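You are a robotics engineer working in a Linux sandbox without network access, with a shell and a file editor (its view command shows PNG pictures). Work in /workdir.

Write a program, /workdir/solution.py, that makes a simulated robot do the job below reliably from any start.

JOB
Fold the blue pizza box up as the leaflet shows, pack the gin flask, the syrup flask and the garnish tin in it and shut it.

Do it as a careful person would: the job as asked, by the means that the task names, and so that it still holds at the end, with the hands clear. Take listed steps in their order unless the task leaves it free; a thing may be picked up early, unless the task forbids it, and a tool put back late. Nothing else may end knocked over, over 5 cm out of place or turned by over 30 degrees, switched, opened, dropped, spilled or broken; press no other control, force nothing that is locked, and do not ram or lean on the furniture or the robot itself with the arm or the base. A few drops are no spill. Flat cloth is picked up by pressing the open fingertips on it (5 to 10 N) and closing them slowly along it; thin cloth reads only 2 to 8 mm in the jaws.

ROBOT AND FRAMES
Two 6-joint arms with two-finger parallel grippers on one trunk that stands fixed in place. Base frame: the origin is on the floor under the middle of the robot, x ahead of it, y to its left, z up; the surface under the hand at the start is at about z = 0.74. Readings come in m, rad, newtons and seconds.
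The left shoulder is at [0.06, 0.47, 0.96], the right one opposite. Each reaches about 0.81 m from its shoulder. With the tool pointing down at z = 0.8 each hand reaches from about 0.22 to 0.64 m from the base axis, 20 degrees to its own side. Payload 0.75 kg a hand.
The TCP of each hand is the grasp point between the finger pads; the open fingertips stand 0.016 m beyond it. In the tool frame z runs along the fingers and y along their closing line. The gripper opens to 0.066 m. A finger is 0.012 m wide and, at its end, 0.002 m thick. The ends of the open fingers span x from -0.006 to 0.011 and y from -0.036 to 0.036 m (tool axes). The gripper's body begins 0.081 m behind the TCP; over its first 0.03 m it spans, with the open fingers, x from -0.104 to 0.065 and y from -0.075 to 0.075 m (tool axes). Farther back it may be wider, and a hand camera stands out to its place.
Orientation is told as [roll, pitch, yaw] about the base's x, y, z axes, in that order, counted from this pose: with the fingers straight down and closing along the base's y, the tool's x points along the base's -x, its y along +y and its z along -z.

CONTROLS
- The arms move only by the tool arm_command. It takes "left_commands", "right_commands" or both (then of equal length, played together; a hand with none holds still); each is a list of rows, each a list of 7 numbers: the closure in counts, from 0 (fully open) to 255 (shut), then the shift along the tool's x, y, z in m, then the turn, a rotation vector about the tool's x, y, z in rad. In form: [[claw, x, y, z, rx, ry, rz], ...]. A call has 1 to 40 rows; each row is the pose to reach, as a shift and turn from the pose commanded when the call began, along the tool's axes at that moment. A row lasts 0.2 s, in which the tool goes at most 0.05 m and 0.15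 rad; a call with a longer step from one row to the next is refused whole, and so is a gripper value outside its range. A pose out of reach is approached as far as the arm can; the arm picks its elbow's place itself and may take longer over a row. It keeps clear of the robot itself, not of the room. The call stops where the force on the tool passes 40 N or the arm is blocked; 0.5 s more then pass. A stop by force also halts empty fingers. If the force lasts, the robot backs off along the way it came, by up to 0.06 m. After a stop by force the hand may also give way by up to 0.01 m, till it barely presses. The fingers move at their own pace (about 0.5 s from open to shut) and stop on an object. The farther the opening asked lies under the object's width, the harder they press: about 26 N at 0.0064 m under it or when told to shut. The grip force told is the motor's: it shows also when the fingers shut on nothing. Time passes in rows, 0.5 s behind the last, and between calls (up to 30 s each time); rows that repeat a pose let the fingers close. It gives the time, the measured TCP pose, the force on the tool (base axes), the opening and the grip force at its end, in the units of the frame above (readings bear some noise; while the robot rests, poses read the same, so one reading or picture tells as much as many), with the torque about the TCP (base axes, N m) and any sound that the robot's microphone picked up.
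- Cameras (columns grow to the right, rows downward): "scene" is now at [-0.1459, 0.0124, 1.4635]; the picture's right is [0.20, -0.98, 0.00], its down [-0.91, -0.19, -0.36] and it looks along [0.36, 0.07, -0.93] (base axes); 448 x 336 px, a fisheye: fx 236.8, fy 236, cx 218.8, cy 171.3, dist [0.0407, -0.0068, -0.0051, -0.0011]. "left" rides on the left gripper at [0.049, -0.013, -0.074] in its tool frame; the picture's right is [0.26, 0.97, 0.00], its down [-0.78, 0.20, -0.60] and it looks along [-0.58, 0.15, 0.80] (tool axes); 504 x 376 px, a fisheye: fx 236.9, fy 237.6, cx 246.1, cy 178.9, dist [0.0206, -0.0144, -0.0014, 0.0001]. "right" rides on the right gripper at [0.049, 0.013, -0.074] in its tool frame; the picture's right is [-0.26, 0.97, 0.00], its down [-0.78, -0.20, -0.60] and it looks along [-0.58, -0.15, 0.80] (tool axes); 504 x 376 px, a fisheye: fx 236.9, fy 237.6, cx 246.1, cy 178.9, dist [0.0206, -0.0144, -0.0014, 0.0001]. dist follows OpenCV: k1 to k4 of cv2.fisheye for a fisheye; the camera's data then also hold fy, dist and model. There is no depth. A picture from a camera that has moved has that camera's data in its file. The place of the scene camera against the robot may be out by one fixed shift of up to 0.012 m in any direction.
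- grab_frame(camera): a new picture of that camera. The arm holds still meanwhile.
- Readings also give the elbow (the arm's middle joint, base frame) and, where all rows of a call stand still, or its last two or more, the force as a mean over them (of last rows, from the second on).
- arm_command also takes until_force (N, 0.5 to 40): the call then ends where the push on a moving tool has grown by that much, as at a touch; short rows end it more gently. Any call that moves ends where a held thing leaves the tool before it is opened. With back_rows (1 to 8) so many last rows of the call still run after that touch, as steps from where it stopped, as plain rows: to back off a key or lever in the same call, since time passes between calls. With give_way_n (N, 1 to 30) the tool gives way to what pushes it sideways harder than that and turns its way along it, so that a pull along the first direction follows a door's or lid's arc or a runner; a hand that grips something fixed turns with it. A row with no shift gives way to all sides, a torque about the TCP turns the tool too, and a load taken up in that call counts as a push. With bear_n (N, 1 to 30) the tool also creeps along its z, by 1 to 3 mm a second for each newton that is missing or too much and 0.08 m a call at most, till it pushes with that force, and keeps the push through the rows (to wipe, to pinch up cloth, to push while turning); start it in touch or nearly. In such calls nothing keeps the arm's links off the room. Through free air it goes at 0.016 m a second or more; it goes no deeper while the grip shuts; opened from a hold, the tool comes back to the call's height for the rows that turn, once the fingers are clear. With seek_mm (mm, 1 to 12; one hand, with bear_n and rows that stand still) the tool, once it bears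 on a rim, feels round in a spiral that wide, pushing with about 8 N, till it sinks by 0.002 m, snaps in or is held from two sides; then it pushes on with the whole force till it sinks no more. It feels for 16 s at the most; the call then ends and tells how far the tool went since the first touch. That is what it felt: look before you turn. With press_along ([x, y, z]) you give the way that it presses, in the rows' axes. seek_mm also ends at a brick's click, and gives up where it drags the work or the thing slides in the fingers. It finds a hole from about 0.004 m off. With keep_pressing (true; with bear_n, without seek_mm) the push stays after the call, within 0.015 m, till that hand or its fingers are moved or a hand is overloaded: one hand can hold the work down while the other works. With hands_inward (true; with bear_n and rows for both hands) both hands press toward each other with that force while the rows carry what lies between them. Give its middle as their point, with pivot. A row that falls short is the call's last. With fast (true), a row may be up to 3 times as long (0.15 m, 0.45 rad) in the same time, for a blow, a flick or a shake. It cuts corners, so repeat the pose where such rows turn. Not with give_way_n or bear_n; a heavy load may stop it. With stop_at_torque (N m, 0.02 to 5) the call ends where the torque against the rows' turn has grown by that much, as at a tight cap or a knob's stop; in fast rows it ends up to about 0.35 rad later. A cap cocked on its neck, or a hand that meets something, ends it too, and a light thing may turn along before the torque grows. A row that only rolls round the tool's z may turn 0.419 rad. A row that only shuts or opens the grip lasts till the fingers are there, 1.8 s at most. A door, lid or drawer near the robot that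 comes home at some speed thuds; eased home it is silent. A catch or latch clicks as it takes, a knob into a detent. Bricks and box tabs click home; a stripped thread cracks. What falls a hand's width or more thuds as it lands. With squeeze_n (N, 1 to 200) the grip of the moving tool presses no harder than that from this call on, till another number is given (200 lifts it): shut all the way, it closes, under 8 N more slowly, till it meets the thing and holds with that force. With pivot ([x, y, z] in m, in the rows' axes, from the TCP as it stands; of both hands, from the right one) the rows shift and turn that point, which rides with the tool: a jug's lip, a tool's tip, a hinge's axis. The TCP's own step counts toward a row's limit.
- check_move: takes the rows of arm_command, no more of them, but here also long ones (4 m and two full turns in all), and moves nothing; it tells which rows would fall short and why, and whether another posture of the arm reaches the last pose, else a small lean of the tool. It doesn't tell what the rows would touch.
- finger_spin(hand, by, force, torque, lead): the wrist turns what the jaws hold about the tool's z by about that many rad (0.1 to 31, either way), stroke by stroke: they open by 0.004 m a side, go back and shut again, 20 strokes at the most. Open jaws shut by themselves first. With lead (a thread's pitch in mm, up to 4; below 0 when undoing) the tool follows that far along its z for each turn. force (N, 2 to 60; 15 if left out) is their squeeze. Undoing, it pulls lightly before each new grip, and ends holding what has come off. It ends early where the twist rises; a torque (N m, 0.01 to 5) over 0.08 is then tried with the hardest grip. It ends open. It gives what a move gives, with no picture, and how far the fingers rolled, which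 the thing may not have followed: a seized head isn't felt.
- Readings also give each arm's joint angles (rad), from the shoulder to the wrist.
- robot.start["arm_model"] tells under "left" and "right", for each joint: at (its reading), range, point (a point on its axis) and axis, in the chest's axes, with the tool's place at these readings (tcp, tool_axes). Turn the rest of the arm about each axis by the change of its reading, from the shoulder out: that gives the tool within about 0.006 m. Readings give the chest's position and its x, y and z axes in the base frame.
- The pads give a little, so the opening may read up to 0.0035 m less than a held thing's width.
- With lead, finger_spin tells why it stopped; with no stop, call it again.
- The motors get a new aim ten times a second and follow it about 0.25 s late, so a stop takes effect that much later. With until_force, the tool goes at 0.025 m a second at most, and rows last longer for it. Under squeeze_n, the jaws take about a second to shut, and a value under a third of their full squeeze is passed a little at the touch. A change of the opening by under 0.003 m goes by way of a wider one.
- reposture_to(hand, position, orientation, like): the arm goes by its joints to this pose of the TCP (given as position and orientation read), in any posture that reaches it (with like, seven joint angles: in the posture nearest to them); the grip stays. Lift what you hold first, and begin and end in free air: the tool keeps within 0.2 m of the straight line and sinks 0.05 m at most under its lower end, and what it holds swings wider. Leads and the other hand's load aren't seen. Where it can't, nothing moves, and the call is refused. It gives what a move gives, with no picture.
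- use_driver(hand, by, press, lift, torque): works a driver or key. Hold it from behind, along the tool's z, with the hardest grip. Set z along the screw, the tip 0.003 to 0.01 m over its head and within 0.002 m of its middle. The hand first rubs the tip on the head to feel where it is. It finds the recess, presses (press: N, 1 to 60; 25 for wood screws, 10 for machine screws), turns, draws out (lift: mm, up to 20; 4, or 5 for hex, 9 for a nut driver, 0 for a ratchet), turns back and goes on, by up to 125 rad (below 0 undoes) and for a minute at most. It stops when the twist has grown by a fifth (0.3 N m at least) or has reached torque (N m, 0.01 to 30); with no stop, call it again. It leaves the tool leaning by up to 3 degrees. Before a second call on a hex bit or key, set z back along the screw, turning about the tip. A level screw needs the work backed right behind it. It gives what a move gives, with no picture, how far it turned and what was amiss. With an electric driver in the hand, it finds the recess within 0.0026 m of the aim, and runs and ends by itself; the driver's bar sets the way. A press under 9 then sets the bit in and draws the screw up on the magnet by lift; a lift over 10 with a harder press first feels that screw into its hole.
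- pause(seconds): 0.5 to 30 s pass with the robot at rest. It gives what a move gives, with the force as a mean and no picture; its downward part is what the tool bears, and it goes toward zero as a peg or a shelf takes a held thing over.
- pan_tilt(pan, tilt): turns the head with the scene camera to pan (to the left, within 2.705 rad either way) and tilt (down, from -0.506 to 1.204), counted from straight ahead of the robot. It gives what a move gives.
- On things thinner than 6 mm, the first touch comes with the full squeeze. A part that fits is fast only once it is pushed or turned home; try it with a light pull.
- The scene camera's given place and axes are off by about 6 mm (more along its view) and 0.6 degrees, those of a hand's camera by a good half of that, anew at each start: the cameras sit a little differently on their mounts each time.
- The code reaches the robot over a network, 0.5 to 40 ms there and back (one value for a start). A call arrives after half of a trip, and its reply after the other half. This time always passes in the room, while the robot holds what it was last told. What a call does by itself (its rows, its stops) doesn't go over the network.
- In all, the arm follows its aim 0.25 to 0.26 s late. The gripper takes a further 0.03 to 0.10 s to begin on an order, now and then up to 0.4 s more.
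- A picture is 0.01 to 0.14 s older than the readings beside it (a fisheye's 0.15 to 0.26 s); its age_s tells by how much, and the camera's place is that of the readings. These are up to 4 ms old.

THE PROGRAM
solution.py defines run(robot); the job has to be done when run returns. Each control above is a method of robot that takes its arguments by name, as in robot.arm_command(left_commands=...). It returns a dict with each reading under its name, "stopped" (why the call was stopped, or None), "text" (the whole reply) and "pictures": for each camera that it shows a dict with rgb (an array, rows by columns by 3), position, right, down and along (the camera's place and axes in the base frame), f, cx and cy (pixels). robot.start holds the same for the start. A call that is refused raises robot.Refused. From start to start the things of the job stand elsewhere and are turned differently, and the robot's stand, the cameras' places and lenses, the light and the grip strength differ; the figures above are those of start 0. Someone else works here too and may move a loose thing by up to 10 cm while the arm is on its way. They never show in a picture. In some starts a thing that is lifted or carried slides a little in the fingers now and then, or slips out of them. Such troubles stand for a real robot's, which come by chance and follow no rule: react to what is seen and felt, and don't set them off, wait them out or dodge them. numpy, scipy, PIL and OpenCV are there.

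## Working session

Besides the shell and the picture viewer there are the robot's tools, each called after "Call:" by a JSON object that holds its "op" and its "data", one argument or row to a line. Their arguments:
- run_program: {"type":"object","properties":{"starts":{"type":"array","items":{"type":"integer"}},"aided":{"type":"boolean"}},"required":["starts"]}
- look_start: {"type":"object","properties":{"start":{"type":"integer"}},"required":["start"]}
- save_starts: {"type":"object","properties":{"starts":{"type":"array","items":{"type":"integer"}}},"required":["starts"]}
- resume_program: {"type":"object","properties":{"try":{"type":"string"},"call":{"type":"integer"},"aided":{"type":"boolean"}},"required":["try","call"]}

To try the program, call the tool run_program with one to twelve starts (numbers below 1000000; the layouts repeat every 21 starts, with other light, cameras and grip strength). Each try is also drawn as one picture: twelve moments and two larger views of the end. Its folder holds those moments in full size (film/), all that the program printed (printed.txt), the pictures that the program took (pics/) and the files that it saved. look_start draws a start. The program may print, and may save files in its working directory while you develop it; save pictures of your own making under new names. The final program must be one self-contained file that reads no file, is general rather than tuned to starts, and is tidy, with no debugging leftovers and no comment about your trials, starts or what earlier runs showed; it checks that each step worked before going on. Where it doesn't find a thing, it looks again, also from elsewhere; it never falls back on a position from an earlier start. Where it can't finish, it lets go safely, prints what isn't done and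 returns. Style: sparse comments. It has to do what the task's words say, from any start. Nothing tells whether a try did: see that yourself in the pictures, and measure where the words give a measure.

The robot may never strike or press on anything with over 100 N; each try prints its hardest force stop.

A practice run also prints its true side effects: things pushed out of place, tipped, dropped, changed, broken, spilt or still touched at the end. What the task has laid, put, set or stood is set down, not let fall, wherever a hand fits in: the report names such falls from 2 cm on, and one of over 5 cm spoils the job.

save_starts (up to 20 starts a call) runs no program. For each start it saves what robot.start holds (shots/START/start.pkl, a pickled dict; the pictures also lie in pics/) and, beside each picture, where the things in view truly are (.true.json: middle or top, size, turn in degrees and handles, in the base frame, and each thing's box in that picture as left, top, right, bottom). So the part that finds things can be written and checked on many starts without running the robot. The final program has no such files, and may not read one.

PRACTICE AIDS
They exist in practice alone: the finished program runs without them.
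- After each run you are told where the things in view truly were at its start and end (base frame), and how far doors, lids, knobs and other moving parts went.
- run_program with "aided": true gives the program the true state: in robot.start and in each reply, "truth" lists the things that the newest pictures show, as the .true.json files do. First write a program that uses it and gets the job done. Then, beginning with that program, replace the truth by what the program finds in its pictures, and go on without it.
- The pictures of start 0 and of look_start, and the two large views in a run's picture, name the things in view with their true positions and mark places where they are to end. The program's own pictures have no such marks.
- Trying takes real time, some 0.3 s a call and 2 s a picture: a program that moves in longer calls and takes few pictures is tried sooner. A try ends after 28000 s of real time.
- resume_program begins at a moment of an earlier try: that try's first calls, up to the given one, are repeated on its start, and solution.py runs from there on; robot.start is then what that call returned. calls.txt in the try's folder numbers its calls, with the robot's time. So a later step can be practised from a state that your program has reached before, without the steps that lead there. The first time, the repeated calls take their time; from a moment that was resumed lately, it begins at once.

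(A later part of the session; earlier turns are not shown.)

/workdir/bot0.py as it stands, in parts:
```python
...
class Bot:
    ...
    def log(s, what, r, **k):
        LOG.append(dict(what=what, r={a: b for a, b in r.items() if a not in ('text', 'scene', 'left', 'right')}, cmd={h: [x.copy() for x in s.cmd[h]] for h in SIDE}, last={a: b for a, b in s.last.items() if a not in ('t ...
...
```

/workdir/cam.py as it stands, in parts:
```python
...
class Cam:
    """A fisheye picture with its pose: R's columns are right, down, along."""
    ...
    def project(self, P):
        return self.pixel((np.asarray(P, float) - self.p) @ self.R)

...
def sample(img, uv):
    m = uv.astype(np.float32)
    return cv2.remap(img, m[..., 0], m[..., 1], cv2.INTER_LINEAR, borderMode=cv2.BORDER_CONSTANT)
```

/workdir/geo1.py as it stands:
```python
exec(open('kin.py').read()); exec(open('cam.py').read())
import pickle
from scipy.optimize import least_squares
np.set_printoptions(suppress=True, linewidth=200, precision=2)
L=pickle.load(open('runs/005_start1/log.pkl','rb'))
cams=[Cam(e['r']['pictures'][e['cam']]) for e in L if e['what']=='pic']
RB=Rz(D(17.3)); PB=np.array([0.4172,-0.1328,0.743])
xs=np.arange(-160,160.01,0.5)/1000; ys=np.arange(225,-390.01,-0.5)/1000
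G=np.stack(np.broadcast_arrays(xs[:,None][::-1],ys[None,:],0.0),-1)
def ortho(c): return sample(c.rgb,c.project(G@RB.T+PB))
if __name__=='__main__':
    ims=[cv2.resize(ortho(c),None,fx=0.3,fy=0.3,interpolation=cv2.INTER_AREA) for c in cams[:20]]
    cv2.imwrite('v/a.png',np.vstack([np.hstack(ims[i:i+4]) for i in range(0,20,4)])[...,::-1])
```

Call:
{"op": "run_program", "data": {
  "starts": [10,11,12,13,14,15,16,17,18,19],
  "aided": true
}}

```text
start 10: the program ran to its end; ended at 5 s after 7 calls; force stops 0; side effects: none; picture: runs/007_start10/film.png
truly, at the start (base frame, m): blue pizza box middle [0.33, -0.143, 0.741], turned 175.0 degrees; gin flask middle [0.379, 0.106, 0.751], turned 73.0 degrees; blue pizza box inside top [0.329, -0.145, 0.743], turned 175.0 degrees; syrup flask middle [0.369, 0.23, 0.751], turned 65.0 degrees; garnish tin middle [0.486, 0.151, 0.752], turned -104.0 degrees; blue pizza box inner wall middle [0.347, 0.036, 0.741], turned to 0.0 degrees (shut 90.0, open 0.0); blue pizza box wall top middle [0.344, 0.007, 0.741], turned to -0.0 degrees (shut 90.0, open 0.0); blue pizza box front wall middle [0.341, -0.021, 0.741], turned to -0.0 degrees (shut 90.0, open 0.0); blue pizza box left side middle [0.446, -0.154, 0.741], turned to 0.0 degrees (shut 90.0, open 0.0); blue pizza box right side middle [0.213, -0.132, 0.741], turned to 0.0 degrees (shut 90.0, open 0.0); blue pizza box back wall middle [0.318, -0.265, 0.741], turned to -0.0 degrees (shut 90.0, open 0.0); blue pizza box right front ear middle [0.225, -0.01, 0.741], turned to -0.0 degrees (shut 90.0, open 0.0); blue pizza box left front ear middle [0.458, -0.032, 0.741], turned to -0.0 degrees (shut 90.0, open 0.0); blue pizza box left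 back ear middle [0.434, -0.275, 0.741], turned to 0.0 degrees (shut 90.0, open 0.0); blue pizza box right back ear middle [0.202, -0.253, 0.741], turned to 0.0 degrees (shut 90.0, open 0.0); blue pizza box lid middle [0.307, -0.381, 0.741], turned to 0.0 degrees (shut 90.0, open 0.0)
truly, at the end (base frame, m): blue pizza box middle [0.33, -0.143, 0.741], turned 175.0 degrees; gin flask middle [0.379, 0.106, 0.751], turned 73.0 degrees; blue pizza box inside top [0.329, -0.145, 0.743], turned 175.0 degrees; syrup flask middle [0.369, 0.23, 0.751], turned 65.0 degrees; garnish tin middle [0.486, 0.151, 0.752], turned -104.0 degrees; blue pizza box back wall middle [0.318, -0.265, 0.741], turned to -0.0 degrees (shut 90.0, open 0.0); blue pizza box right back ear middle [0.202, -0.253, 0.741], turned to 0.0 degrees (shut 90.0, open 0.0); blue pizza box lid middle [0.307, -0.381, 0.741], turned to 0.0 degrees (shut 90.0, open 0.0); blue pizza box right lid wing middle [0.2, -0.374, 0.741], turned to 0.0 degrees (shut 90.0, open 0.0); blue pizza box right side middle [0.213, -0.132, 0.741], turned to 0.0 degrees (shut 90.0, open 0.0); blue pizza box left back ear middle [0.434, -0.275, 0.741], turned to 0.0 degrees (shut 90.0, open 0.0); blue pizza box left lid wing middle [0.413, -0.395, 0.741], turned to 0.0 degrees (shut 90.0, open 0.0); blue pizza box lid flap middle [0.296, -0.493, 0.741], turned to 0.0 degrees (shut 90.0, open 0.0); blue pizza box left side middle [0.446, -0.154, 0.741], turned to 0.0 degrees (shut 90.0, open 0.0); blue pizza box inner wall middle [0.347, 0.036, 0.741], turned to 0.0 degrees (shut 90.0, open 0.0); blue pizza box wall top middle [0.344, 0.007, 0.741], turned to -0.0 degrees (shut 90.0, open 0.0)
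truly, parts that move: blue pizza box inner wall turns from 90 (shut) to 0 (open) degrees: 0 at the start, 0 to 0 on the way, 0 at the end; blue pizza box wall top turns from 90 (shut) to 0 (open) degrees: -0 at the start, -0 to -0 on the way, -0 at the end; blue pizza box front wall turns from 90 (shut) to 0 (open) degrees: -0 at the start, -0 to -0 on the way, -0 at the end; blue pizza box left side turns from 90 (shut) to 0 (open) degrees: 0 at the start, 0 to 0 on the way, 0 at the end; blue pizza box right side turns from 90 (shut) to 0 (open) degrees: 0 at the start, 0 to 0 on the way, 0 at the end; blue pizza box back wall turns from 90 (shut) to 0 (open) degrees: -0 at the start, -0 to -0 on the way, -0 at the end; blue pizza box right front ear turns from 90 (shut) to 0 (open) degrees: -0 at the start, -0 to -0 on the way, -0 at the end; blue pizza box left front ear turns from 90 (shut) to 0 (open) degrees: -0 at the start, -0 to -0 on the way, -0 at the end

start 11: the program ran to its end; ended at 5 s after 7 calls; force stops 0; side effects: none; picture: runs/007_start11/film.png
truly, at the start (base frame, m): blue pizza box middle [0.444, -0.298, 0.741], turned 177.0 degrees; gin flask middle [0.377, 0.082, 0.751], turned 84.0 degrees; blue pizza box inside top [0.444, -0.3, 0.743], turned 177.0 degrees; syrup flask middle [0.424, -0.012, 0.751], turned -96.0 degrees; garnish tin middle [0.594, 0.079, 0.752], turned 70.0 degrees; blue pizza box right side middle [0.327, -0.292, 0.741], turned to 0.0 degrees (shut 90.0, open 0.0); blue pizza box right front ear middle [0.333, -0.17, 0.741], turned to -0.0 degrees (shut 90.0, open 0.0); blue pizza box front wall middle [0.45, -0.176, 0.741], turned to -0.0 degrees (shut 90.0, open 0.0); blue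 pizza box right back ear middle [0.321, -0.414, 0.741], turned to 0.0 degrees (shut 90.0, open 0.0); blue pizza box inner wall middle [0.453, -0.119, 0.741], turned to 0.0 degrees (shut 90.0, open 0.0); blue pizza box wall top middle [0.452, -0.147, 0.741], turned to -0.0 degrees (shut 90.0, open 0.0); blue pizza box back wall middle [0.438, -0.42, 0.741], turned to -0.0 degrees (shut 90.0, open 0.0); blue pizza box left side middle [0.561, -0.304, 0.741], turned to 0.0 degrees (shut 90.0, open 0.0); blue pizza box left front ear middle [0.567, -0.182, 0.741], turned to -0.0 degrees (shut 90.0, open 0.0); blue pizza box right lid wing middle [0.325, -0.535, 0.741], turned to 0.0 degrees (shut 90.0, open 0.0); blue pizza box left back ear middle [0.555, -0.426, 0.741], turned to 0.0 degrees (shut 90.0, open 0.0)
truly, at the end (base frame, m): blue pizza box middle [0.444, -0.298, 0.741], turned 177.0 degrees; gin flask middle [0.377, 0.082, 0.751], turned 84.0 degrees; blue pizza box inside top [0.444, -0.3, 0.743], turned 177.0 degrees; syrup flask middle [0.424, -0.012, 0.751], turned -96.0 degrees; garnish tin middle [0.594, 0.079, 0.752], turned 70.0 degrees; blue pizza box right side middle [0.327, -0.292, 0.741], turned to 0.0 degrees (shut 90.0, open 0.0); blue pizza box right front ear middle [0.333, -0.17, 0.741], turned to -0.0 degrees (shut 90.0, open 0.0); blue pizza box right back ear middle [0.321, -0.414, 0.741], turned to 0.0 degrees (shut 90.0, open 0.0); blue pizza box front wall middle [0.45, -0.176, 0.741], turned to -0.0 degrees (shut 90.0, open 0.0); blue pizza box wall top middle [0.452, -0.147, 0.741], turned to -0.0 degrees (shut 90.0, open 0.0); blue pizza box back wall middle [0.438, -0.42, 0.741], turned to -0.0 degrees (shut 90.0, open 0.0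); blue pizza box inner wall middle [0.453, -0.119, 0.741], turned to 0.0 degrees (shut 90.0, open 0.0); riser tube middle [0.59, 0.43, 0.831], turned -90.0 degrees; blue pizza box right lid wing middle [0.325, -0.535, 0.741], turned to 0.0 degrees (shut 90.0, open 0.0)
truly, parts that move: blue pizza box right side turns from 90 (shut) to 0 (open) degrees: 0 at the start, 0 to 0 on the way, 0 at the end; blue pizza box right front ear turns from 90 (shut) to 0 (open) degrees: -0 at the start, -0 to -0 on the way, -0 at the end; blue pizza box front wall turns from 90 (shut) to 0 (open) degrees: -0 at the start, -0 to -0 on the way, -0 at the end; blue pizza box right back ear turns from 90 (shut) to 0 (open) degrees: 0 at the start, 0 to 0 on the way, 0 at the end; blue pizza box inner wall turns from 90 (shut) to 0 (open) degrees: 0 at the start, 0 to 0 on the way, 0 at the end; blue pizza box wall top turns from 90 (shut) to 0 (open) degrees: -0 at the start, -0 to -0 on the way, -0 at the end; blue pizza box back wall turns from 90 (shut) to 0 (open) degrees: -0 at the start, -0 to -0 on the way, -0 at the end; blue pizza box left side turns from 90 (shut) to 0 (open) degrees: 0 at the start, 0 to 0 on the way, 0 at the end

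start 12: the program ran to its end; ended at 6 s after 7 calls; force stops 0; side effects: none; picture: runs/007_start12/film.png
truly, at the start (base frame, m): blue pizza box middle [0.321, -0.162, 0.741], turned 170.0 degrees; gin flask middle [0.354, 0.23, 0.751], turned 14.0 degrees; blue pizza box inside top [0.32, -0.164, 0.743], turned 170.0 degrees; syrup flask middle [0.596, 0.126, 0.751], turned 80.0 degrees; garnish tin middle [0.452, 0.112, 0.752], turned 22.0 degrees; blue pizza box front wall middle [0.342, -0.041, 0.741], turned to -0.0 degrees (shut 90.0, open 0.0); blue pizza box inner wall middle [0.352, 0.015, 0.741], turned to 0.0 degrees (shut 90.0, open 0.0); blue pizza box wall top middle [0.347, -0.013, 0.741], turned to -0.0 degrees (shut 90.0, open 0.0); blue pizza box left side middle [0.436, -0.182, 0.741], turned to 0.0 degrees (shut 90.0, open 0.0); blue pizza box right side middle [0.205, -0.142, 0.741], turned to -0.0 degrees (shut 90.0, open 0.0); blue pizza box left front ear middle [0.457, -0.062, 0.741], turned to -0.0 degrees (shut 90.0, open 0.0); blue pizza box right front ear middle [0.227, -0.021, 0.741], turned to -0.0 degrees (shut 90.0, open 0.0); blue pizza box back wall middle [0.299, -0.282, 0.741], turned to -0.0 degrees (shut 90.0, open 0.0); blue pizza box left back ear middle [0.415, -0.302, 0.741], turned to 0.0 degrees (shut 90.0, open 0.0); blue pizza box right back ear middle [0.184, -0.262, 0.741], turned to 0.0 degrees (shut 90.0, open 0.0); blue pizza box lid middle [0.279, -0.398, 0.741], turned to 0.0 degrees (shut 90.0, open 0.0)
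truly, at the end (base frame, m): blue pizza box middle [0.321, -0.162, 0.741], turned 170.0 degrees; gin flask middle [0.354, 0.23, 0.751], turned 14.0 degrees; blue pizza box inside top [0.32, -0.164, 0.743], turned 170.0 degrees; syrup flask middle [0.596, 0.126, 0.751], turned 80.0 degrees; garnish tin middle [0.452, 0.112, 0.752], turned 22.0 degrees; blue pizza box back wall middle [0.299, -0.282, 0.741], turned to -0.0 degrees (shut 90.0, open 0.0); blue pizza box right back ear middle [0.184, -0.262, 0.741], turned to 0.0 degrees (shut 90.0, open 0.0); blue pizza box lid middle [0.279, -0.398, 0.741], turned to 0.0 degrees (shut 90.0, open 0.0); blue pizza box right lid wing middle [0.173, -0.382, 0.741], turned to 0.0 degrees (shut 90.0, open 0.0); blue pizza box right side middle [0.205, -0.142, 0.741], turned to -0.0 degrees (shut 90.0, open 0.0); blue pizza box left back ear middle [0.415, -0.302, 0.741], turned to 0.0 degrees (shut 90.0, open 0.0); blue pizza box left lid wing middle [0.384, -0.42, 0.741], turned to 0.0 degrees (shut 90.0, open 0.0); blue pizza box left side middle [0.436, -0.182, 0.741], turned to 0.0 degrees (shut 90.0, open 0.0); blue pizza box lid flap middle [0.26, -0.508, 0.741], turned to 0.0 degrees (shut 90.0, open 0.0); blue pizza box front wall middle [0.342, -0.041, 0.741], turned to -0.0 degrees (shut 90.0, open 0.0); blue pizza box right front ear middle [0.227, -0.021, 0.741], turned to -0.0 degrees (shut 90.0, open 0.0)
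truly, parts that move: blue pizza box front wall turns from 90 (shut) to 0 (open) degrees: -0 at the start, -0 to -0 on the way, -0 at the end; blue pizza box inner wall turns from 90 (shut) to 0 (open) degrees: 0 at the start, 0 to 0 on the way, 0 at the end; blue pizza box wall top turns from 90 (shut) to 0 (open) degrees: -0 at the start, -0 to -0 on the way, -0 at the end; blue pizza box left side turns from 90 (shut) to 0 (open) degrees: 0 at the start, 0 to 0 on the way, 0 at the end; blue pizza box right side turns from 90 (shut) to 0 (open) degrees: -0 at the start, -0 to -0 on the way, -0 at the end; blue pizza box left front ear turns from 90 (shut) to 0 (open) degrees: -0 at the start, -0 to -0 on the way, -0 at the end; blue pizza box right front ear turns from 90 (shut) to 0 (open) degrees: -0 at the start, -0 to -0 on the way, -0 at the end; blue pizza box back wall turns from 90 (shut) to 0 (open) degrees: -0 at the start, -0 to -0 on the way, -0 at the end

start 13: the program ran to its end; ended at 5 s after 7 calls; force stops 0; side effects: none; picture: runs/007_start13/film.png
truly, at the start (base frame, m): blue pizza box middle [0.391, -0.181, 0.741], turned 166.0 degrees; gin flask middle [0.504, 0.051, 0.751], turned 31.0 degrees; blue pizza box inside top [0.39, -0.183, 0.743], turned 166.0 degrees; syrup flask middle [0.32, 0.194, 0.751], turned -33.0 degrees; garnish tin middle [0.415, 0.15, 0.752], turned -163.0 degrees; blue pizza box right side middle [0.277, -0.153, 0.741], turned to 0.0 degrees (shut 90.0, open 0.0); blue pizza box right front ear middle [0.307, -0.034, 0.741], turned to -0.0 degrees (shut 90.0, open 0.0); blue pizza box front wall middle [0.42, -0.063, 0.741], turned to -0.0 degrees (shut 90.0, open 0.0);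 blue pizza box right back ear middle [0.248, -0.271, 0.741], turned to 0.0 degrees (shut 90.0, open 0.0); blue pizza box wall top middle [0.427, -0.035, 0.741], turned to -0.0 degrees (shut 90.0, open 0.0); blue pizza box back wall middle [0.361, -0.3, 0.741], turned to -0.0 degrees (shut 90.0, open 0.0); blue pizza box inner wall middle [0.434, -0.007, 0.741], turned to 0.0 degrees (shut 90.0, open 0.0); blue pizza box left side middle [0.504, -0.21, 0.741], turned to 0.0 degrees (shut 90.0, open 0.0); blue pizza box left front ear middle [0.534, -0.091, 0.741], turned to -0.0 degrees (shut 90.0, open 0.0); blue pizza box left back ear middle [0.475, -0.328, 0.741], turned to 0.0 degrees (shut 90.0, open 0.0); blue pizza box right lid wing middle [0.228, -0.391, 0.741], turned to 0.0 degrees (shut 90.0, open 0.0)
truly, at the end (base frame, m): blue pizza box middle [0.391, -0.181, 0.741], turned 166.0 degrees; gin flask middle [0.504, 0.051, 0.751], turned 31.0 degrees; blue pizza box inside top [0.39, -0.183, 0.743], turned 166.0 degrees; syrup flask middle [0.32, 0.194, 0.751], turned -33.0 degrees; garnish tin middle [0.415, 0.15, 0.752], turned -163.0 degrees; blue pizza box right back ear middle [0.248, -0.271, 0.741], turned to 0.0 degrees (shut 90.0, open 0.0); blue pizza box back wall middle [0.361, -0.3, 0.741], turned to -0.0 degrees (shut 90.0, open 0.0); blue pizza box right lid wing middle [0.228, -0.391, 0.741], turned to 0.0 degrees (shut 90.0, open 0.0); blue pizza box right side middle [0.277, -0.153, 0.741], turned to 0.0 degrees (shut 90.0, open 0.0); blue pizza box lid middle [0.333, -0.413, 0.741], turned to 0.0 degrees (shut 90.0, open 0.0); blue pizza box left back ear middle [0.475, -0.328, 0.741], turned to 0.0 degrees (shut 90.0, open 0.0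); siphon spout middle [0.492, 0.43, 0.778], turned -90.0 degrees; blue pizza box left lid wing middle [0.436, -0.443, 0.741], turned to 0.0 degrees (shut 90.0, open 0.0); riser tube middle [0.49, 0.53, 0.831], turned -90.0 degrees; blue pizza box lid flap middle [0.305, -0.523, 0.741], turned to 0.0 degrees (shut 90.0, open 0.0); blue pizza box left side middle [0.504, -0.21, 0.741], turned to 0.0 degrees (shut 90.0, open 0.0)
truly, parts that move: blue pizza box right side turns from 90 (shut) to 0 (open) degrees: 0 at the start, 0 to 0 on the way, 0 at the end; blue pizza box right front ear turns from 90 (shut) to 0 (open) degrees: -0 at the start, -0 to -0 on the way, -0 at the end; blue pizza box front wall turns from 90 (shut) to 0 (open) degrees: -0 at the start, -0 to -0 on the way, -0 at the end; blue pizza box right back ear turns from 90 (shut) to 0 (open) degrees: 0 at the start, 0 to 0 on the way, 0 at the end; blue pizza box wall top turns from 90 (shut) to 0 (open) degrees: -0 at the start, -0 to -0 on the way, -0 at the end; blue pizza box back wall turns from 90 (shut) to 0 (open) degrees: -0 at the start, -0 to -0 on the way, -0 at the end; blue pizza box inner wall turns from 90 (shut) to 0 (open) degrees: 0 at the start, 0 to 0 on the way, 0 at the end; blue pizza box left side turns from 90 (shut) to 0 (open) degrees: 0 at the start, 0 to 0 on the way, 0 at the end

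start 14: the program ran to its end; ended at 6 s after 7 calls; force stops 0; side effects: none; picture: runs/007_start14/film.png
truly, at the start (base frame, m): blue pizza box middle [0.26, -0.151, 0.741], turned -179.0 degrees; gin flask middle [0.426, 0.145, 0.751], turned 151.0 degrees; blue pizza box inside top [0.26, -0.153, 0.743], turned -179.0 degrees; syrup flask middle [0.318, 0.132, 0.751], turned -113.0 degrees; garnish tin middle [0.373, 0.241, 0.752], turned 81.0 degrees; blue pizza box left side middle [0.377, -0.149, 0.741], turned to 0.0 degrees (shut 90.0, open 0.0); blue pizza box left front ear middle [0.375, -0.027, 0.741], turned to -0.0 degrees (shut 90.0, open 0.0); blue pizza box front wall middle [0.258, -0.029, 0.741], turned to -0.0 degrees (shut 90.0, open 0.0); blue pizza box inner wall middle [0.257, 0.028, 0.741], turned to 0.0 degrees (shut 90.0, open 0.0); blue pizza box wall top middle [0.257, 0.0, 0.741], turned to -0.0 degrees (shut 90.0, open 0.0); blue pizza box left back ear middle [0.379, -0.271, 0.741], turned to 0.0 degrees (shut 90.0, open 0.0); blue pizza box back wall middle [0.262, -0.274, 0.741], turned to -0.0 degrees (shut 90.0, open 0.0); blue pizza box right side middle [0.143, -0.153, 0.741], turned to -0.0 degrees (shut 90.0, open 0.0); siphon spout middle [0.442, 0.43, 0.778], turned -90.0 degrees; blue pizza box right back ear middle [0.145, -0.275, 0.741], turned to 0.0 degrees (shut 90.0, open 0.0); charger holder middle [0.57, 0.405, 0.777], turned -90.0 degrees
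truly, at the end (base frame, m): blue pizza box middle [0.26, -0.151, 0.741], turned -179.0 degrees; gin flask middle [0.426, 0.145, 0.751], turned 151.0 degrees; blue pizza box inside top [0.26, -0.153, 0.743], turned -179.0 degrees; syrup flask middle [0.318, 0.132, 0.751], turned -113.0 degrees; garnish tin middle [0.373, 0.241, 0.752], turned 81.0 degrees; blue pizza box back wall middle [0.262, -0.274, 0.741], turned to -0.0 degrees (shut 90.0, open 0.0); blue pizza box lid middle [0.264, -0.391, 0.741], turned to 0.0 degrees (shut 90.0, open 0.0); blue pizza box left back ear middle [0.379, -0.271, 0.741], turned to 0.0 degrees (shut 90.0, open 0.0); blue pizza box left lid wing middle [0.371, -0.392, 0.741], turned to 0.0 degrees (shut 90.0, open 0.0); blue pizza box right lid wing middle [0.157, -0.396, 0.741], turned to 0.0 degrees (shut 90.0, open 0.0); siphon spout middle [0.442, 0.43, 0.778], turned -90.0 degrees; blue pizza box left side middle [0.377, -0.149, 0.741], turned to 0.0 degrees (shut 90.0, open 0.0); riser tube middle [0.44, 0.53, 0.831], turned -90.0 degrees; blue pizza box lid flap middle [0.266, -0.503, 0.741], turned to 0.0 degrees (shut 90.0, open 0.0); soda charger middle [0.44, 0.48, 0.778], turned -90.0 degrees; blue pizza box inner wall middle [0.257, 0.028, 0.741], turned to 0.0 degrees (shut 90.0, open 0.0)
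truly, parts that move: blue pizza box left side turns from 90 (shut) to 0 (open) degrees: 0 at the start, 0 to 0 on the way, 0 at the end; blue pizza box left front ear turns from 90 (shut) to 0 (open) degrees: -0 at the start, -0 to -0 on the way, -0 at the end; blue pizza box front wall turns from 90 (shut) to 0 (open) degrees: -0 at the start, -0 to -0 on the way, -0 at the end; blue pizza box inner wall turns from 90 (shut) to 0 (open) degrees: 0 at the start, 0 to 0 on the way, 0 at the end; blue pizza box wall top turns from 90 (shut) to 0 (open) degrees: -0 at the start, -0 to -0 on the way, -0 at the end; blue pizza box left back ear turns from 90 (shut) to 0 (open) degrees: 0 at the start, 0 to 0 on the way, 0 at the end; blue pizza box back wall turns from 90 (shut) to 0 (open) degrees: -0 at the start, -0 to -0 on the way, -0 at the end; blue pizza box right side turns from 90 (shut) to 0 (open) degrees: -0 at the start, -0 to -0 on the way, -0 at the end

start 15: the program ran to its end; ended at 6 s after 7 calls; force stops 0; side effects: none; picture: runs/007_start15/film.png
truly, at the start (base frame, m): blue pizza box middle [0.363, -0.332, 0.741], turned 174.0 degrees; gin flask middle [0.411, 0.114, 0.751], turned 103.0 degrees; blue pizza box inside top [0.363, -0.334, 0.743], turned 174.0 degrees; syrup flask middle [0.588, -0.061, 0.751], turned -165.0 degrees; garnish tin middle [0.412, -0.07, 0.752], turned -99.0 degrees; blue pizza box right side middle [0.247, -0.32, 0.741], turned to 0.0 degrees (shut 90.0, open 0.0); blue pizza box front wall middle [0.376, -0.211, 0.741], turned to -0.0 degrees (shut 90.0, open 0.0); blue pizza box left side middle [0.48, -0.345, 0.741], turned to 0.0 degrees (shut 90.0, open 0.0); blue pizza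 box back wall middle [0.351, -0.454, 0.741], turned to -0.0 degrees (shut 90.0, open 0.0); blue pizza box wall top middle [0.379, -0.182, 0.741], turned to -0.0 degrees (shut 90.0, open 0.0); blue pizza box inner wall middle [0.382, -0.154, 0.741], turned to 0.0 degrees (shut 90.0, open 0.0); blue pizza box right front ear middle [0.26, -0.198, 0.741], turned to -0.0 degrees (shut 90.0, open 0.0); blue pizza box right back ear middle [0.234, -0.441, 0.741], turned to 0.0 degrees (shut 90.0, open 0.0); blue pizza box left front ear middle [0.492, -0.223, 0.741], turned to -0.0 degrees (shut 90.0, open 0.0); blue pizza box left back ear middle [0.467, -0.466, 0.741], turned to 0.0 degrees (shut 90.0, open 0.0); blue pizza box lid middle [0.338, -0.57, 0.741], turned to 0.0 degrees (shut 90.0, open 0.0)
truly, at the end (base frame, m): blue pizza box middle [0.363, -0.332, 0.741], turned 174.0 degrees; gin flask middle [0.411, 0.114, 0.751], turned 103.0 degrees; blue pizza box inside top [0.363, -0.334, 0.743], turned 174.0 degrees; syrup flask middle [0.588, -0.061, 0.751], turned -165.0 degrees; garnish tin middle [0.412, -0.07, 0.752], turned -99.0 degrees; blue pizza box right side middle [0.247, -0.32, 0.741], turned to 0.0 degrees (shut 90.0, open 0.0); blue pizza box right front ear middle [0.26, -0.198, 0.741], turned to -0.0 degrees (shut 90.0, open 0.0); riser tube middle [0.49, 0.43, 0.831], turned -90.0 degrees; blue pizza box front wall middle [0.376, -0.211, 0.741], turned to -0.0 degrees (shut 90.0, open 0.0); blue pizza box wall top middle [0.379, -0.182, 0.741], turned to -0.0 degrees (shut 90.0, open 0.0); blue pizza box right back ear middle [0.234, -0.441, 0.741], turned to 0.0 degrees (shut 90.0, open 0.0); blue pizza box inner wall middle [0.382, -0.154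, 0.741], turned to 0.0 degrees (shut 90.0, open 0.0); siphon spout middle [0.492, 0.33, 0.778], turned -90.0 degrees; blue pizza box back wall middle [0.351, -0.454, 0.741], turned to -0.0 degrees (shut 90.0, open 0.0); soda charger middle [0.49, 0.38, 0.778], turned -90.0 degrees; blue pizza box left side middle [0.48, -0.345, 0.741], turned to 0.0 degrees (shut 90.0, open 0.0)
truly, parts that move: blue pizza box right side turns from 90 (shut) to 0 (open) degrees: 0 at the start, 0 to 0 on the way, 0 at the end; blue pizza box front wall turns from 90 (shut) to 0 (open) degrees: -0 at the start, -0 to -0 on the way, -0 at the end; blue pizza box left side turns from 90 (shut) to 0 (open) degrees: 0 at the start, 0 to 0 on the way, 0 at the end; blue pizza box back wall turns from 90 (shut) to 0 (open) degrees: -0 at the start, -0 to -0 on the way, -0 at the end; blue pizza box wall top turns from 90 (shut) to 0 (open) degrees: -0 at the start, -0 to -0 on the way, -0 at the end; blue pizza box inner wall turns from 90 (shut) to 0 (open) degrees: 0 at the start, 0 to 0 on the way, 0 at the end; blue pizza box right front ear turns from 90 (shut) to 0 (open) degrees: -0 at the start, -0 to -0 on the way, -0 at the end; blue pizza box right back ear turns from 90 (shut) to 0 (open) degrees: 0 at the start, 0 to 0 on the way, 0 at the end

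start 16: the program ran to its end; ended at 5 s after 7 calls; force stops 0; side effects: none; picture: runs/007_start16/film.png
truly, at the start (base frame, m): blue pizza box middle [0.457, -0.233, 0.741], turned -180.0 degrees; gin flask middle [0.314, -0.01, 0.751], turned -29.0 degrees; blue pizza box inside top [0.457, -0.234, 0.743], turned -180.0 degrees; syrup flask middle [0.356, 0.116, 0.751], turned 93.0 degrees; garnish tin middle [0.57, 0.121, 0.752], turned -143.0 degrees; blue pizza box right side middle [0.339, -0.233, 0.741], turned to 0.0 degrees (shut 90.0, open 0.0); blue pizza box right front ear middle [0.339, -0.111, 0.741], turned to -0.0 degrees (shut 90.0, open 0.0); blue pizza box front wall middle [0.456, -0.11, 0.741], turned to -0.0 degrees (shut 90.0, open 0.0); blue pizza box wall top middle [0.456, -0.081, 0.741], turned to -0.0 degrees (shut 90.0, open 0.0); blue pizza box inner wall middle [0.456, -0.053, 0.741], turned to 0.0 degrees (shut 90.0, open 0.0); blue pizza box right back ear middle [0.34, -0.355, 0.741], turned to 0.0 degrees (shut 90.0, open 0.0); blue pizza box back wall middle [0.457, -0.355, 0.741], turned to -0.0 degrees (shut 90.0, open 0.0); blue pizza box left side middle [0.574, -0.232, 0.741], turned to 0.0 degrees (shut 90.0, open 0.0); blue pizza box left front ear middle [0.573, -0.11, 0.741], turned to -0.0 degrees (shut 90.0, open 0.0); blue pizza box left back ear middle [0.574, -0.354, 0.741], turned to 0.0 degrees (shut 90.0, open 0.0); blue pizza box right lid wing middle [0.35, -0.476, 0.741], turned to 0.0 degrees (shut 90.0, open 0.0)
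truly, at the end (base frame, m): blue pizza box middle [0.457, -0.233, 0.741], turned -180.0 degrees; gin flask middle [0.314, -0.01, 0.751], turned -29.0 degrees; blue pizza box inside top [0.457, -0.234, 0.743], turned -180.0 degrees; syrup flask middle [0.356, 0.116, 0.751], turned 93.0 degrees; garnish tin middle [0.57, 0.121, 0.752], turned -143.0 degrees; blue pizza box right side middle [0.339, -0.233, 0.741], turned to 0.0 degrees (shut 90.0, open 0.0); blue pizza box right back ear middle [0.34, -0.355, 0.741], turned to 0.0 degrees (shut 90.0, open 0.0); blue pizza box right front ear middle [0.339, -0.111, 0.741], turned to -0.0 degrees (shut 90.0, open 0.0); blue pizza box back wall middle [0.457, -0.355, 0.741], turned to -0.0 degrees (shut 90.0, open 0.0); blue pizza box right lid wing middle [0.35, -0.476, 0.741], turned to 0.0 degrees (shut 90.0, open 0.0); riser tube middle [0.54, 0.48, 0.831], turned -90.0 degrees; siphon spout middle [0.542, 0.38, 0.778], turned -90.0 degrees; blue pizza box front wall middle [0.456, -0.11, 0.741], turned to -0.0 degrees (shut 90.0, open 0.0)
truly, parts that move: blue pizza box right side turns from 90 (shut) to 0 (open) degrees: 0 at the start, 0 to 0 on the way, 0 at the end; blue pizza box right front ear turns from 90 (shut) to 0 (open) degrees: -0 at the start, -0 to -0 on the way, -0 at the end; blue pizza box front wall turns from 90 (shut) to 0 (open) degrees: -0 at the start, -0 to -0 on the way, -0 at the end; blue pizza box wall top turns from 90 (shut) to 0 (open) degrees: -0 at the start, -0 to -0 on the way, -0 at the end; blue pizza box inner wall turns from 90 (shut) to 0 (open) degrees: 0 at the start, 0 to 0 on the way, 0 at the end; blue pizza box right back ear turns from 90 (shut) to 0 (open)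 degrees: 0 at the start, 0 to 0 on the way, 0 at the end; blue pizza box back wall turns from 90 (shut) to 0 (open) degrees: -0 at the start, -0 to -0 on the way, -0 at the end; blue pizza box left side turns from 90 (shut) to 0 (open) degrees: 0 at the start, 0 to 0 on the way, 0 at the end

start 17: the program ran to its end; ended at 6 s after 7 calls; force stops 0; side effects: none; picture: runs/007_start17/film.png
truly, at the start (base frame, m): blue pizza box middle [0.37, -0.305, 0.741], turned -151.0 degrees; gin flask middle [0.338, -0.016, 0.751], turned -109.0 degrees; blue pizza box inside top [0.371, -0.307, 0.743], turned -151.0 degrees; syrup flask middle [0.527, 0.112, 0.751], turned 76.0 degrees; garnish tin middle [0.449, 0.031, 0.752], turned -33.0 degrees; blue pizza box back wall middle [0.429, -0.412, 0.741], turned to -0.0 degrees (shut 90.0, open 0.0); blue pizza box left back ear middle [0.531, -0.355, 0.741], turned to 0.0 degrees (shut 90.0, open 0.0); blue pizza box lid middle [0.485, -0.515, 0.741], turned to 0.0 degrees (shut 90.0, open 0.0); blue pizza box right back ear middle [0.326, -0.468, 0.741], turned to 0.0 degrees (shut 90.0, open 0.0); blue pizza box left lid wing middle [0.58, -0.466, 0.741], turned to 0.0 degrees (shut 90.0, open 0.0); blue pizza box left side middle [0.472, -0.249, 0.741], turned to 0.0 degrees (shut 90.0, open 0.0); blue pizza box right lid wing middle [0.393, -0.569, 0.741], turned to 0.0 degrees (shut 90.0, open 0.0); blue pizza box right side middle [0.267, -0.361, 0.741], turned to 0.0 degrees (shut 90.0, open 0.0); blue pizza box lid flap middle [0.539, -0.613, 0.741], turned to 0.0 degrees (shut 90.0, open 0.0); blue pizza box front wall middle [0.311, -0.198, 0.741], turned to -0.0 degrees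 (shut 90.0, open 0.0); leaflet middle [0.734, -0.27, 0.873], turned -95.0 degrees
truly, at the end (base frame, m): blue pizza box middle [0.37, -0.305, 0.741], turned -151.0 degrees; gin flask middle [0.338, -0.016, 0.751], turned -109.0 degrees; blue pizza box inside top [0.371, -0.307, 0.743], turned -151.0 degrees; syrup flask middle [0.527, 0.112, 0.751], turned 76.0 degrees; garnish tin middle [0.449, 0.031, 0.752], turned -33.0 degrees; blue pizza box right front ear middle [0.208, -0.254, 0.741], turned to -0.0 degrees (shut 90.0, open 0.0); blue pizza box right side middle [0.267, -0.361, 0.741], turned to 0.0 degrees (shut 90.0, open 0.0); blue pizza box front wall middle [0.311, -0.198, 0.741], turned to -0.0 degrees (shut 90.0, open 0.0); blue pizza box wall top middle [0.297, -0.173, 0.741], turned to -0.0 degrees (shut 90.0, open 0.0); blue pizza box inner wall middle [0.283, -0.148, 0.741], turned to 0.0 degrees (shut 90.0, open 0.0); blue pizza box right back ear middle [0.326, -0.468, 0.741], turned to 0.0 degrees (shut 90.0, open 0.0); blue pizza box left front ear middle [0.413, -0.141, 0.741], turned to -0.0 degrees (shut 90.0, open 0.0); siphon spout middle [0.492, 0.38, 0.778], turned -90.0 degrees; blue pizza box left side middle [0.472, -0.249, 0.741], turned to 0.0 degrees (shut 90.0, open 0.0); blue pizza box back wall middle [0.429, -0.412, 0.741], turned to -0.0 degrees (shut 90.0, open 0.0); soda charger middle [0.49, 0.43, 0.778], turned -90.0 degrees
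truly, parts that move: blue pizza box back wall turns from 90 (shut) to 0 (open) degrees: -0 at the start, -0 to -0 on the way, -0 at the end; blue pizza box left back ear turns from 90 (shut) to 0 (open) degrees: 0 at the start, 0 to 0 on the way, 0 at the end; blue pizza box lid turns from 90 (shut) to 0 (open) degrees: 0 at the start, 0 to 0 on the way, 0 at the end; blue pizza box right back ear turns from 90 (shut) to 0 (open) degrees: 0 at the start, 0 to 0 on the way, 0 at the end; blue pizza box left lid wing turns from 90 (shut) to 0 (open) degrees: 0 at the start, 0 to 0 on the way, 0 at the end; blue pizza box left side turns from 90 (shut) to 0 (open) degrees: 0 at the start, 0 to 0 on the way, 0 at the end; blue pizza box right lid wing turns from 90 (shut) to 0 (open) degrees: 0 at the start, 0 to 0 on the way, 0 at the end; blue pizza box right side turns from 90 (shut) to 0 (open) degrees: 0 at the start, 0 to 0 on the way, 0 at the end

start 18: the program ran to its end; ended at 6 s after 7 calls; force stops 0; side effects: none; picture: runs/007_start18/film.png
truly, at the start (base frame, m): blue pizza box middle [0.359, -0.283, 0.741], turned 143.0 degrees; gin flask middle [0.335, -0.041, 0.751], turned 72.0 degrees; blue pizza box inside top [0.358, -0.285, 0.743], turned 143.0 degrees; syrup flask middle [0.375, 0.103, 0.751], turned 160.0 degrees; garnish tin middle [0.591, -0.045, 0.752], turned -87.0 degrees; blue pizza box left side middle [0.452, -0.355, 0.741], turned to 0.0 degrees (shut 90.0, open 0.0); blue pizza box right front ear middle [0.34, -0.115, 0.741], turned to -0.0 degrees (shut 90.0, open 0.0); blue pizza box front wall middle [0.433, -0.186, 0.741], turned to -0.0 degrees (shut 90.0, open 0.0); blue pizza box left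 front ear middle [0.526, -0.258, 0.741], turned to -0.0 degrees (shut 90.0, open 0.0); blue pizza box back wall middle [0.284, -0.38, 0.741], turned to -0.0 degrees (shut 90.0, open 0.0); blue pizza box wall top middle [0.451, -0.164, 0.741], turned to -0.0 degrees (shut 90.0, open 0.0); blue pizza box left back ear middle [0.377, -0.451, 0.741], turned to 0.0 degrees (shut 90.0, open 0.0); blue pizza box right side middle [0.266, -0.212, 0.741], turned to 0.0 degrees (shut 90.0, open 0.0); blue pizza box inner wall middle [0.468, -0.141, 0.741], turned to -0.0 degrees (shut 90.0, open 0.0); blue pizza box right back ear middle [0.192, -0.309, 0.741], turned to 0.0 degrees (shut 90.0, open 0.0); leaflet middle [0.721, -0.311, 0.873], turned -97.0 degrees
truly, at the end (base frame, m): blue pizza box middle [0.359, -0.283, 0.741], turned 143.0 degrees; gin flask middle [0.335, -0.041, 0.751], turned 72.0 degrees; blue pizza box inside top [0.358, -0.285, 0.743], turned 143.0 degrees; syrup flask middle [0.375, 0.103, 0.751], turned 160.0 degrees; garnish tin middle [0.591, -0.045, 0.752], turned -87.0 degrees; blue pizza box right side middle [0.266, -0.212, 0.741], turned to 0.0 degrees (shut 90.0, open 0.0); blue pizza box right back ear middle [0.192, -0.309, 0.741], turned to 0.0 degrees (shut 90.0, open 0.0); blue pizza box back wall middle [0.284, -0.38, 0.741], turned to -0.0 degrees (shut 90.0, open 0.0); riser tube middle [0.49, 0.43, 0.831], turned -90.0 degrees; siphon spout middle [0.492, 0.33, 0.778], turned -90.0 degrees; blue pizza box right front ear middle [0.34, -0.115, 0.741], turned to -0.0 degrees (shut 90.0, open 0.0); blue pizza box right lid wing middle [0.126, -0.411, 0.741], turned to 0.0 degrees (shut 90.0, open 0.0); blue pizza box front wall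 middle [0.433, -0.186, 0.741], turned to -0.0 degrees (shut 90.0, open 0.0); blue pizza box lid middle [0.213, -0.473, 0.741], turned to 0.0 degrees (shut 90.0, open 0.0); soda charger middle [0.49, 0.38, 0.778], turned -90.0 degrees; blue pizza box left side middle [0.452, -0.355, 0.741], turned to 0.0 degrees (shut 90.0, open 0.0)
truly, parts that move: blue pizza box left side turns from 90 (shut) to 0 (open) degrees: 0 at the start, 0 to 0 on the way, 0 at the end; blue pizza box right front ear turns from 90 (shut) to 0 (open) degrees: -0 at the start, -0 to -0 on the way, -0 at the end; blue pizza box front wall turns from 90 (shut) to 0 (open) degrees: -0 at the start, -0 to -0 on the way, -0 at the end; blue pizza box left front ear turns from 90 (shut) to 0 (open) degrees: -0 at the start, -0 to -0 on the way, -0 at the end; blue pizza box back wall turns from 90 (shut) to 0 (open) degrees: -0 at the start, -0 to -0 on the way, -0 at the end; blue pizza box wall top turns from 90 (shut) to 0 (open) degrees: -0 at the start, -0 to -0 on the way, -0 at the end; blue pizza box left back ear turns from 90 (shut) to 0 (open) degrees: 0 at the start, 0 to 0 on the way, 0 at the end; blue pizza box right side turns from 90 (shut) to 0 (open) degrees: 0 at the start, 0 to 0 on the way, 0 at the end

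start 19: the program ran to its end; ended at 5 s after 7 calls; force stops 0; side effects: none; picture: runs/007_start19/film.png
truly, at the start (base frame, m): blue pizza box middle [0.441, -0.203, 0.741], turned -168.0 degrees; gin flask middle [0.455, 0.112, 0.751], turned -111.0 degrees; blue pizza box inside top [0.442, -0.204, 0.743], turned -168.0 degrees; syrup flask middle [0.427, 0.247, 0.751], turned -171.0 degrees; garnish tin middle [0.605, 0.12, 0.752], turned -20.0 degrees; blue pizza box right front ear middle [0.302, -0.107, 0.741], turned to -0.0 degrees (shut 90.0, open 0.0); blue pizza box inner wall middle [0.405, -0.027, 0.741], turned to 0.0 degrees (shut 90.0, open 0.0); blue pizza box right side middle [0.327, -0.227, 0.741], turned to 0.0 degrees (shut 90.0, open 0.0); blue pizza box front wall middle [0.417, -0.083, 0.741], turned to -0.0 degrees (shut 90.0, open 0.0); blue pizza box wall top middle [0.411, -0.055, 0.741], turned to -0.0 degrees (shut 90.0, open 0.0); blue pizza box right back ear middle [0.352, -0.346, 0.741], turned to 0.0 degrees (shut 90.0, open 0.0); blue pizza box left front ear middle [0.531, -0.059, 0.741], turned to -0.0 degrees (shut 90.0, open 0.0); blue pizza box back wall middle [0.466, -0.322, 0.741], turned to -0.0 degrees (shut 90.0, open 0.0); blue pizza box left side middle [0.556, -0.179, 0.741], turned to 0.0 degrees (shut 90.0, open 0.0); siphon spout middle [0.542, 0.48, 0.778], turned -90.0 degrees; blue pizza box left back ear middle [0.581, -0.298, 0.741], turned to 0.0 degrees (shut 90.0, open 0.0)
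truly, at the end (base frame, m): blue pizza box middle [0.441, -0.203, 0.741], turned -168.0 degrees; gin flask middle [0.455, 0.112, 0.751], turned -111.0 degrees; blue pizza box inside top [0.442, -0.204, 0.743], turned -168.0 degrees; syrup flask middle [0.427, 0.247, 0.751], turned -171.0 degrees; garnish tin middle [0.605, 0.12, 0.752], turned -20.0 degrees; blue pizza box right side middle [0.327, -0.227, 0.741], turned to 0.0 degrees (shut 90.0, open 0.0); blue pizza box right back ear middle [0.352, -0.346, 0.741], turned to 0.0 degrees (shut 90.0, open 0.0); blue pizza box right front ear middle [0.302, -0.107, 0.741], turned to -0.0 degrees (shut 90.0, open 0.0); blue pizza box back wall middle [0.466, -0.322, 0.741], turned to -0.0 degrees (shut 90.0, open 0.0); blue pizza box right lid wing middle [0.386, -0.462, 0.741], turned to 0.0 degrees (shut 90.0, open 0.0); blue pizza box front wall middle [0.417, -0.083, 0.741], turned to -0.0 degrees (shut 90.0, open 0.0); blue pizza box wall top middle [0.411, -0.055, 0.741], turned to -0.0 degrees (shut 90.0, open 0.0)
truly, parts that move: blue pizza box right front ear turns from 90 (shut) to 0 (open) degrees: -0 at the start, -0 to -0 on the way, -0 at the end; blue pizza box inner wall turns from 90 (shut) to 0 (open) degrees: 0 at the start, 0 to 0 on the way, 0 at the end; blue pizza box right side turns from 90 (shut) to 0 (open) degrees: 0 at the start, 0 to 0 on the way, 0 at the end; blue pizza box front wall turns from 90 (shut) to 0 (open) degrees: -0 at the start, -0 to -0 on the way, -0 at the end; blue pizza box wall top turns from 90 (shut) to 0 (open) degrees: -0 at the start, -0 to -0 on the way, -0 at the end; blue pizza box right back ear turns from 90 (shut) to 0 (open) degrees: 0 at the start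, 0 to 0 on the way, 0 at the end; blue pizza box left front ear turns from 90 (shut) to 0 (open) degrees: -0 at the start, -0 to -0 on the way, -0 at the end; blue pizza box back wall turns from 90 (shut) to 0 (open) degrees: -0 at the start, -0 to -0 on the way, -0 at the end
```

```bash
cd /workdir
cat > sv.py <<'EOF'
exec(open('kin.py').read()); exec(open('cam.py').read())
import pickle
xs=np.arange(0.85,0.05,-0.0035); ys=np.arange(0.5,-0.8,-0.0035)
G=np.stack(np.broadcast_arrays(xs[:,None],ys[None,:],0.74),-1)
ims=[]
for i in range(20):
    L=pickle.load(open(f'runs/{"006" if i<10 else "007"}_start{i}/log.pkl','rb'))
    c=[Cam(e['r']['pictures'][e['cam']]) for e in L if e['what']=='pic'][0]
    im=sample(c.rgb,c.project(G))[...,::-1].copy()
    for x in np.arange(0.1,0.85,0.1):
        for y in np.arange(-0.7,0.5,0.1): cv2.circle(im,(int((0.5-y)/0.0035),int((0.85-x)/0.0035)),2 if abs(y)<0.01 or abs(x-0.4)<0.01 else 1,(0,0,255),-1)
    cv2.putText(im,str(i),(3,220),0,0.6,(0,255,255),2)
    ims.append(im)
cv2.imwrite('v/a.png',np.vstack([np.hstack(ims[i:i+4]) for i in range(0,20,4)]))
EOF
python3 sv.py
```

```text
(no output)
```

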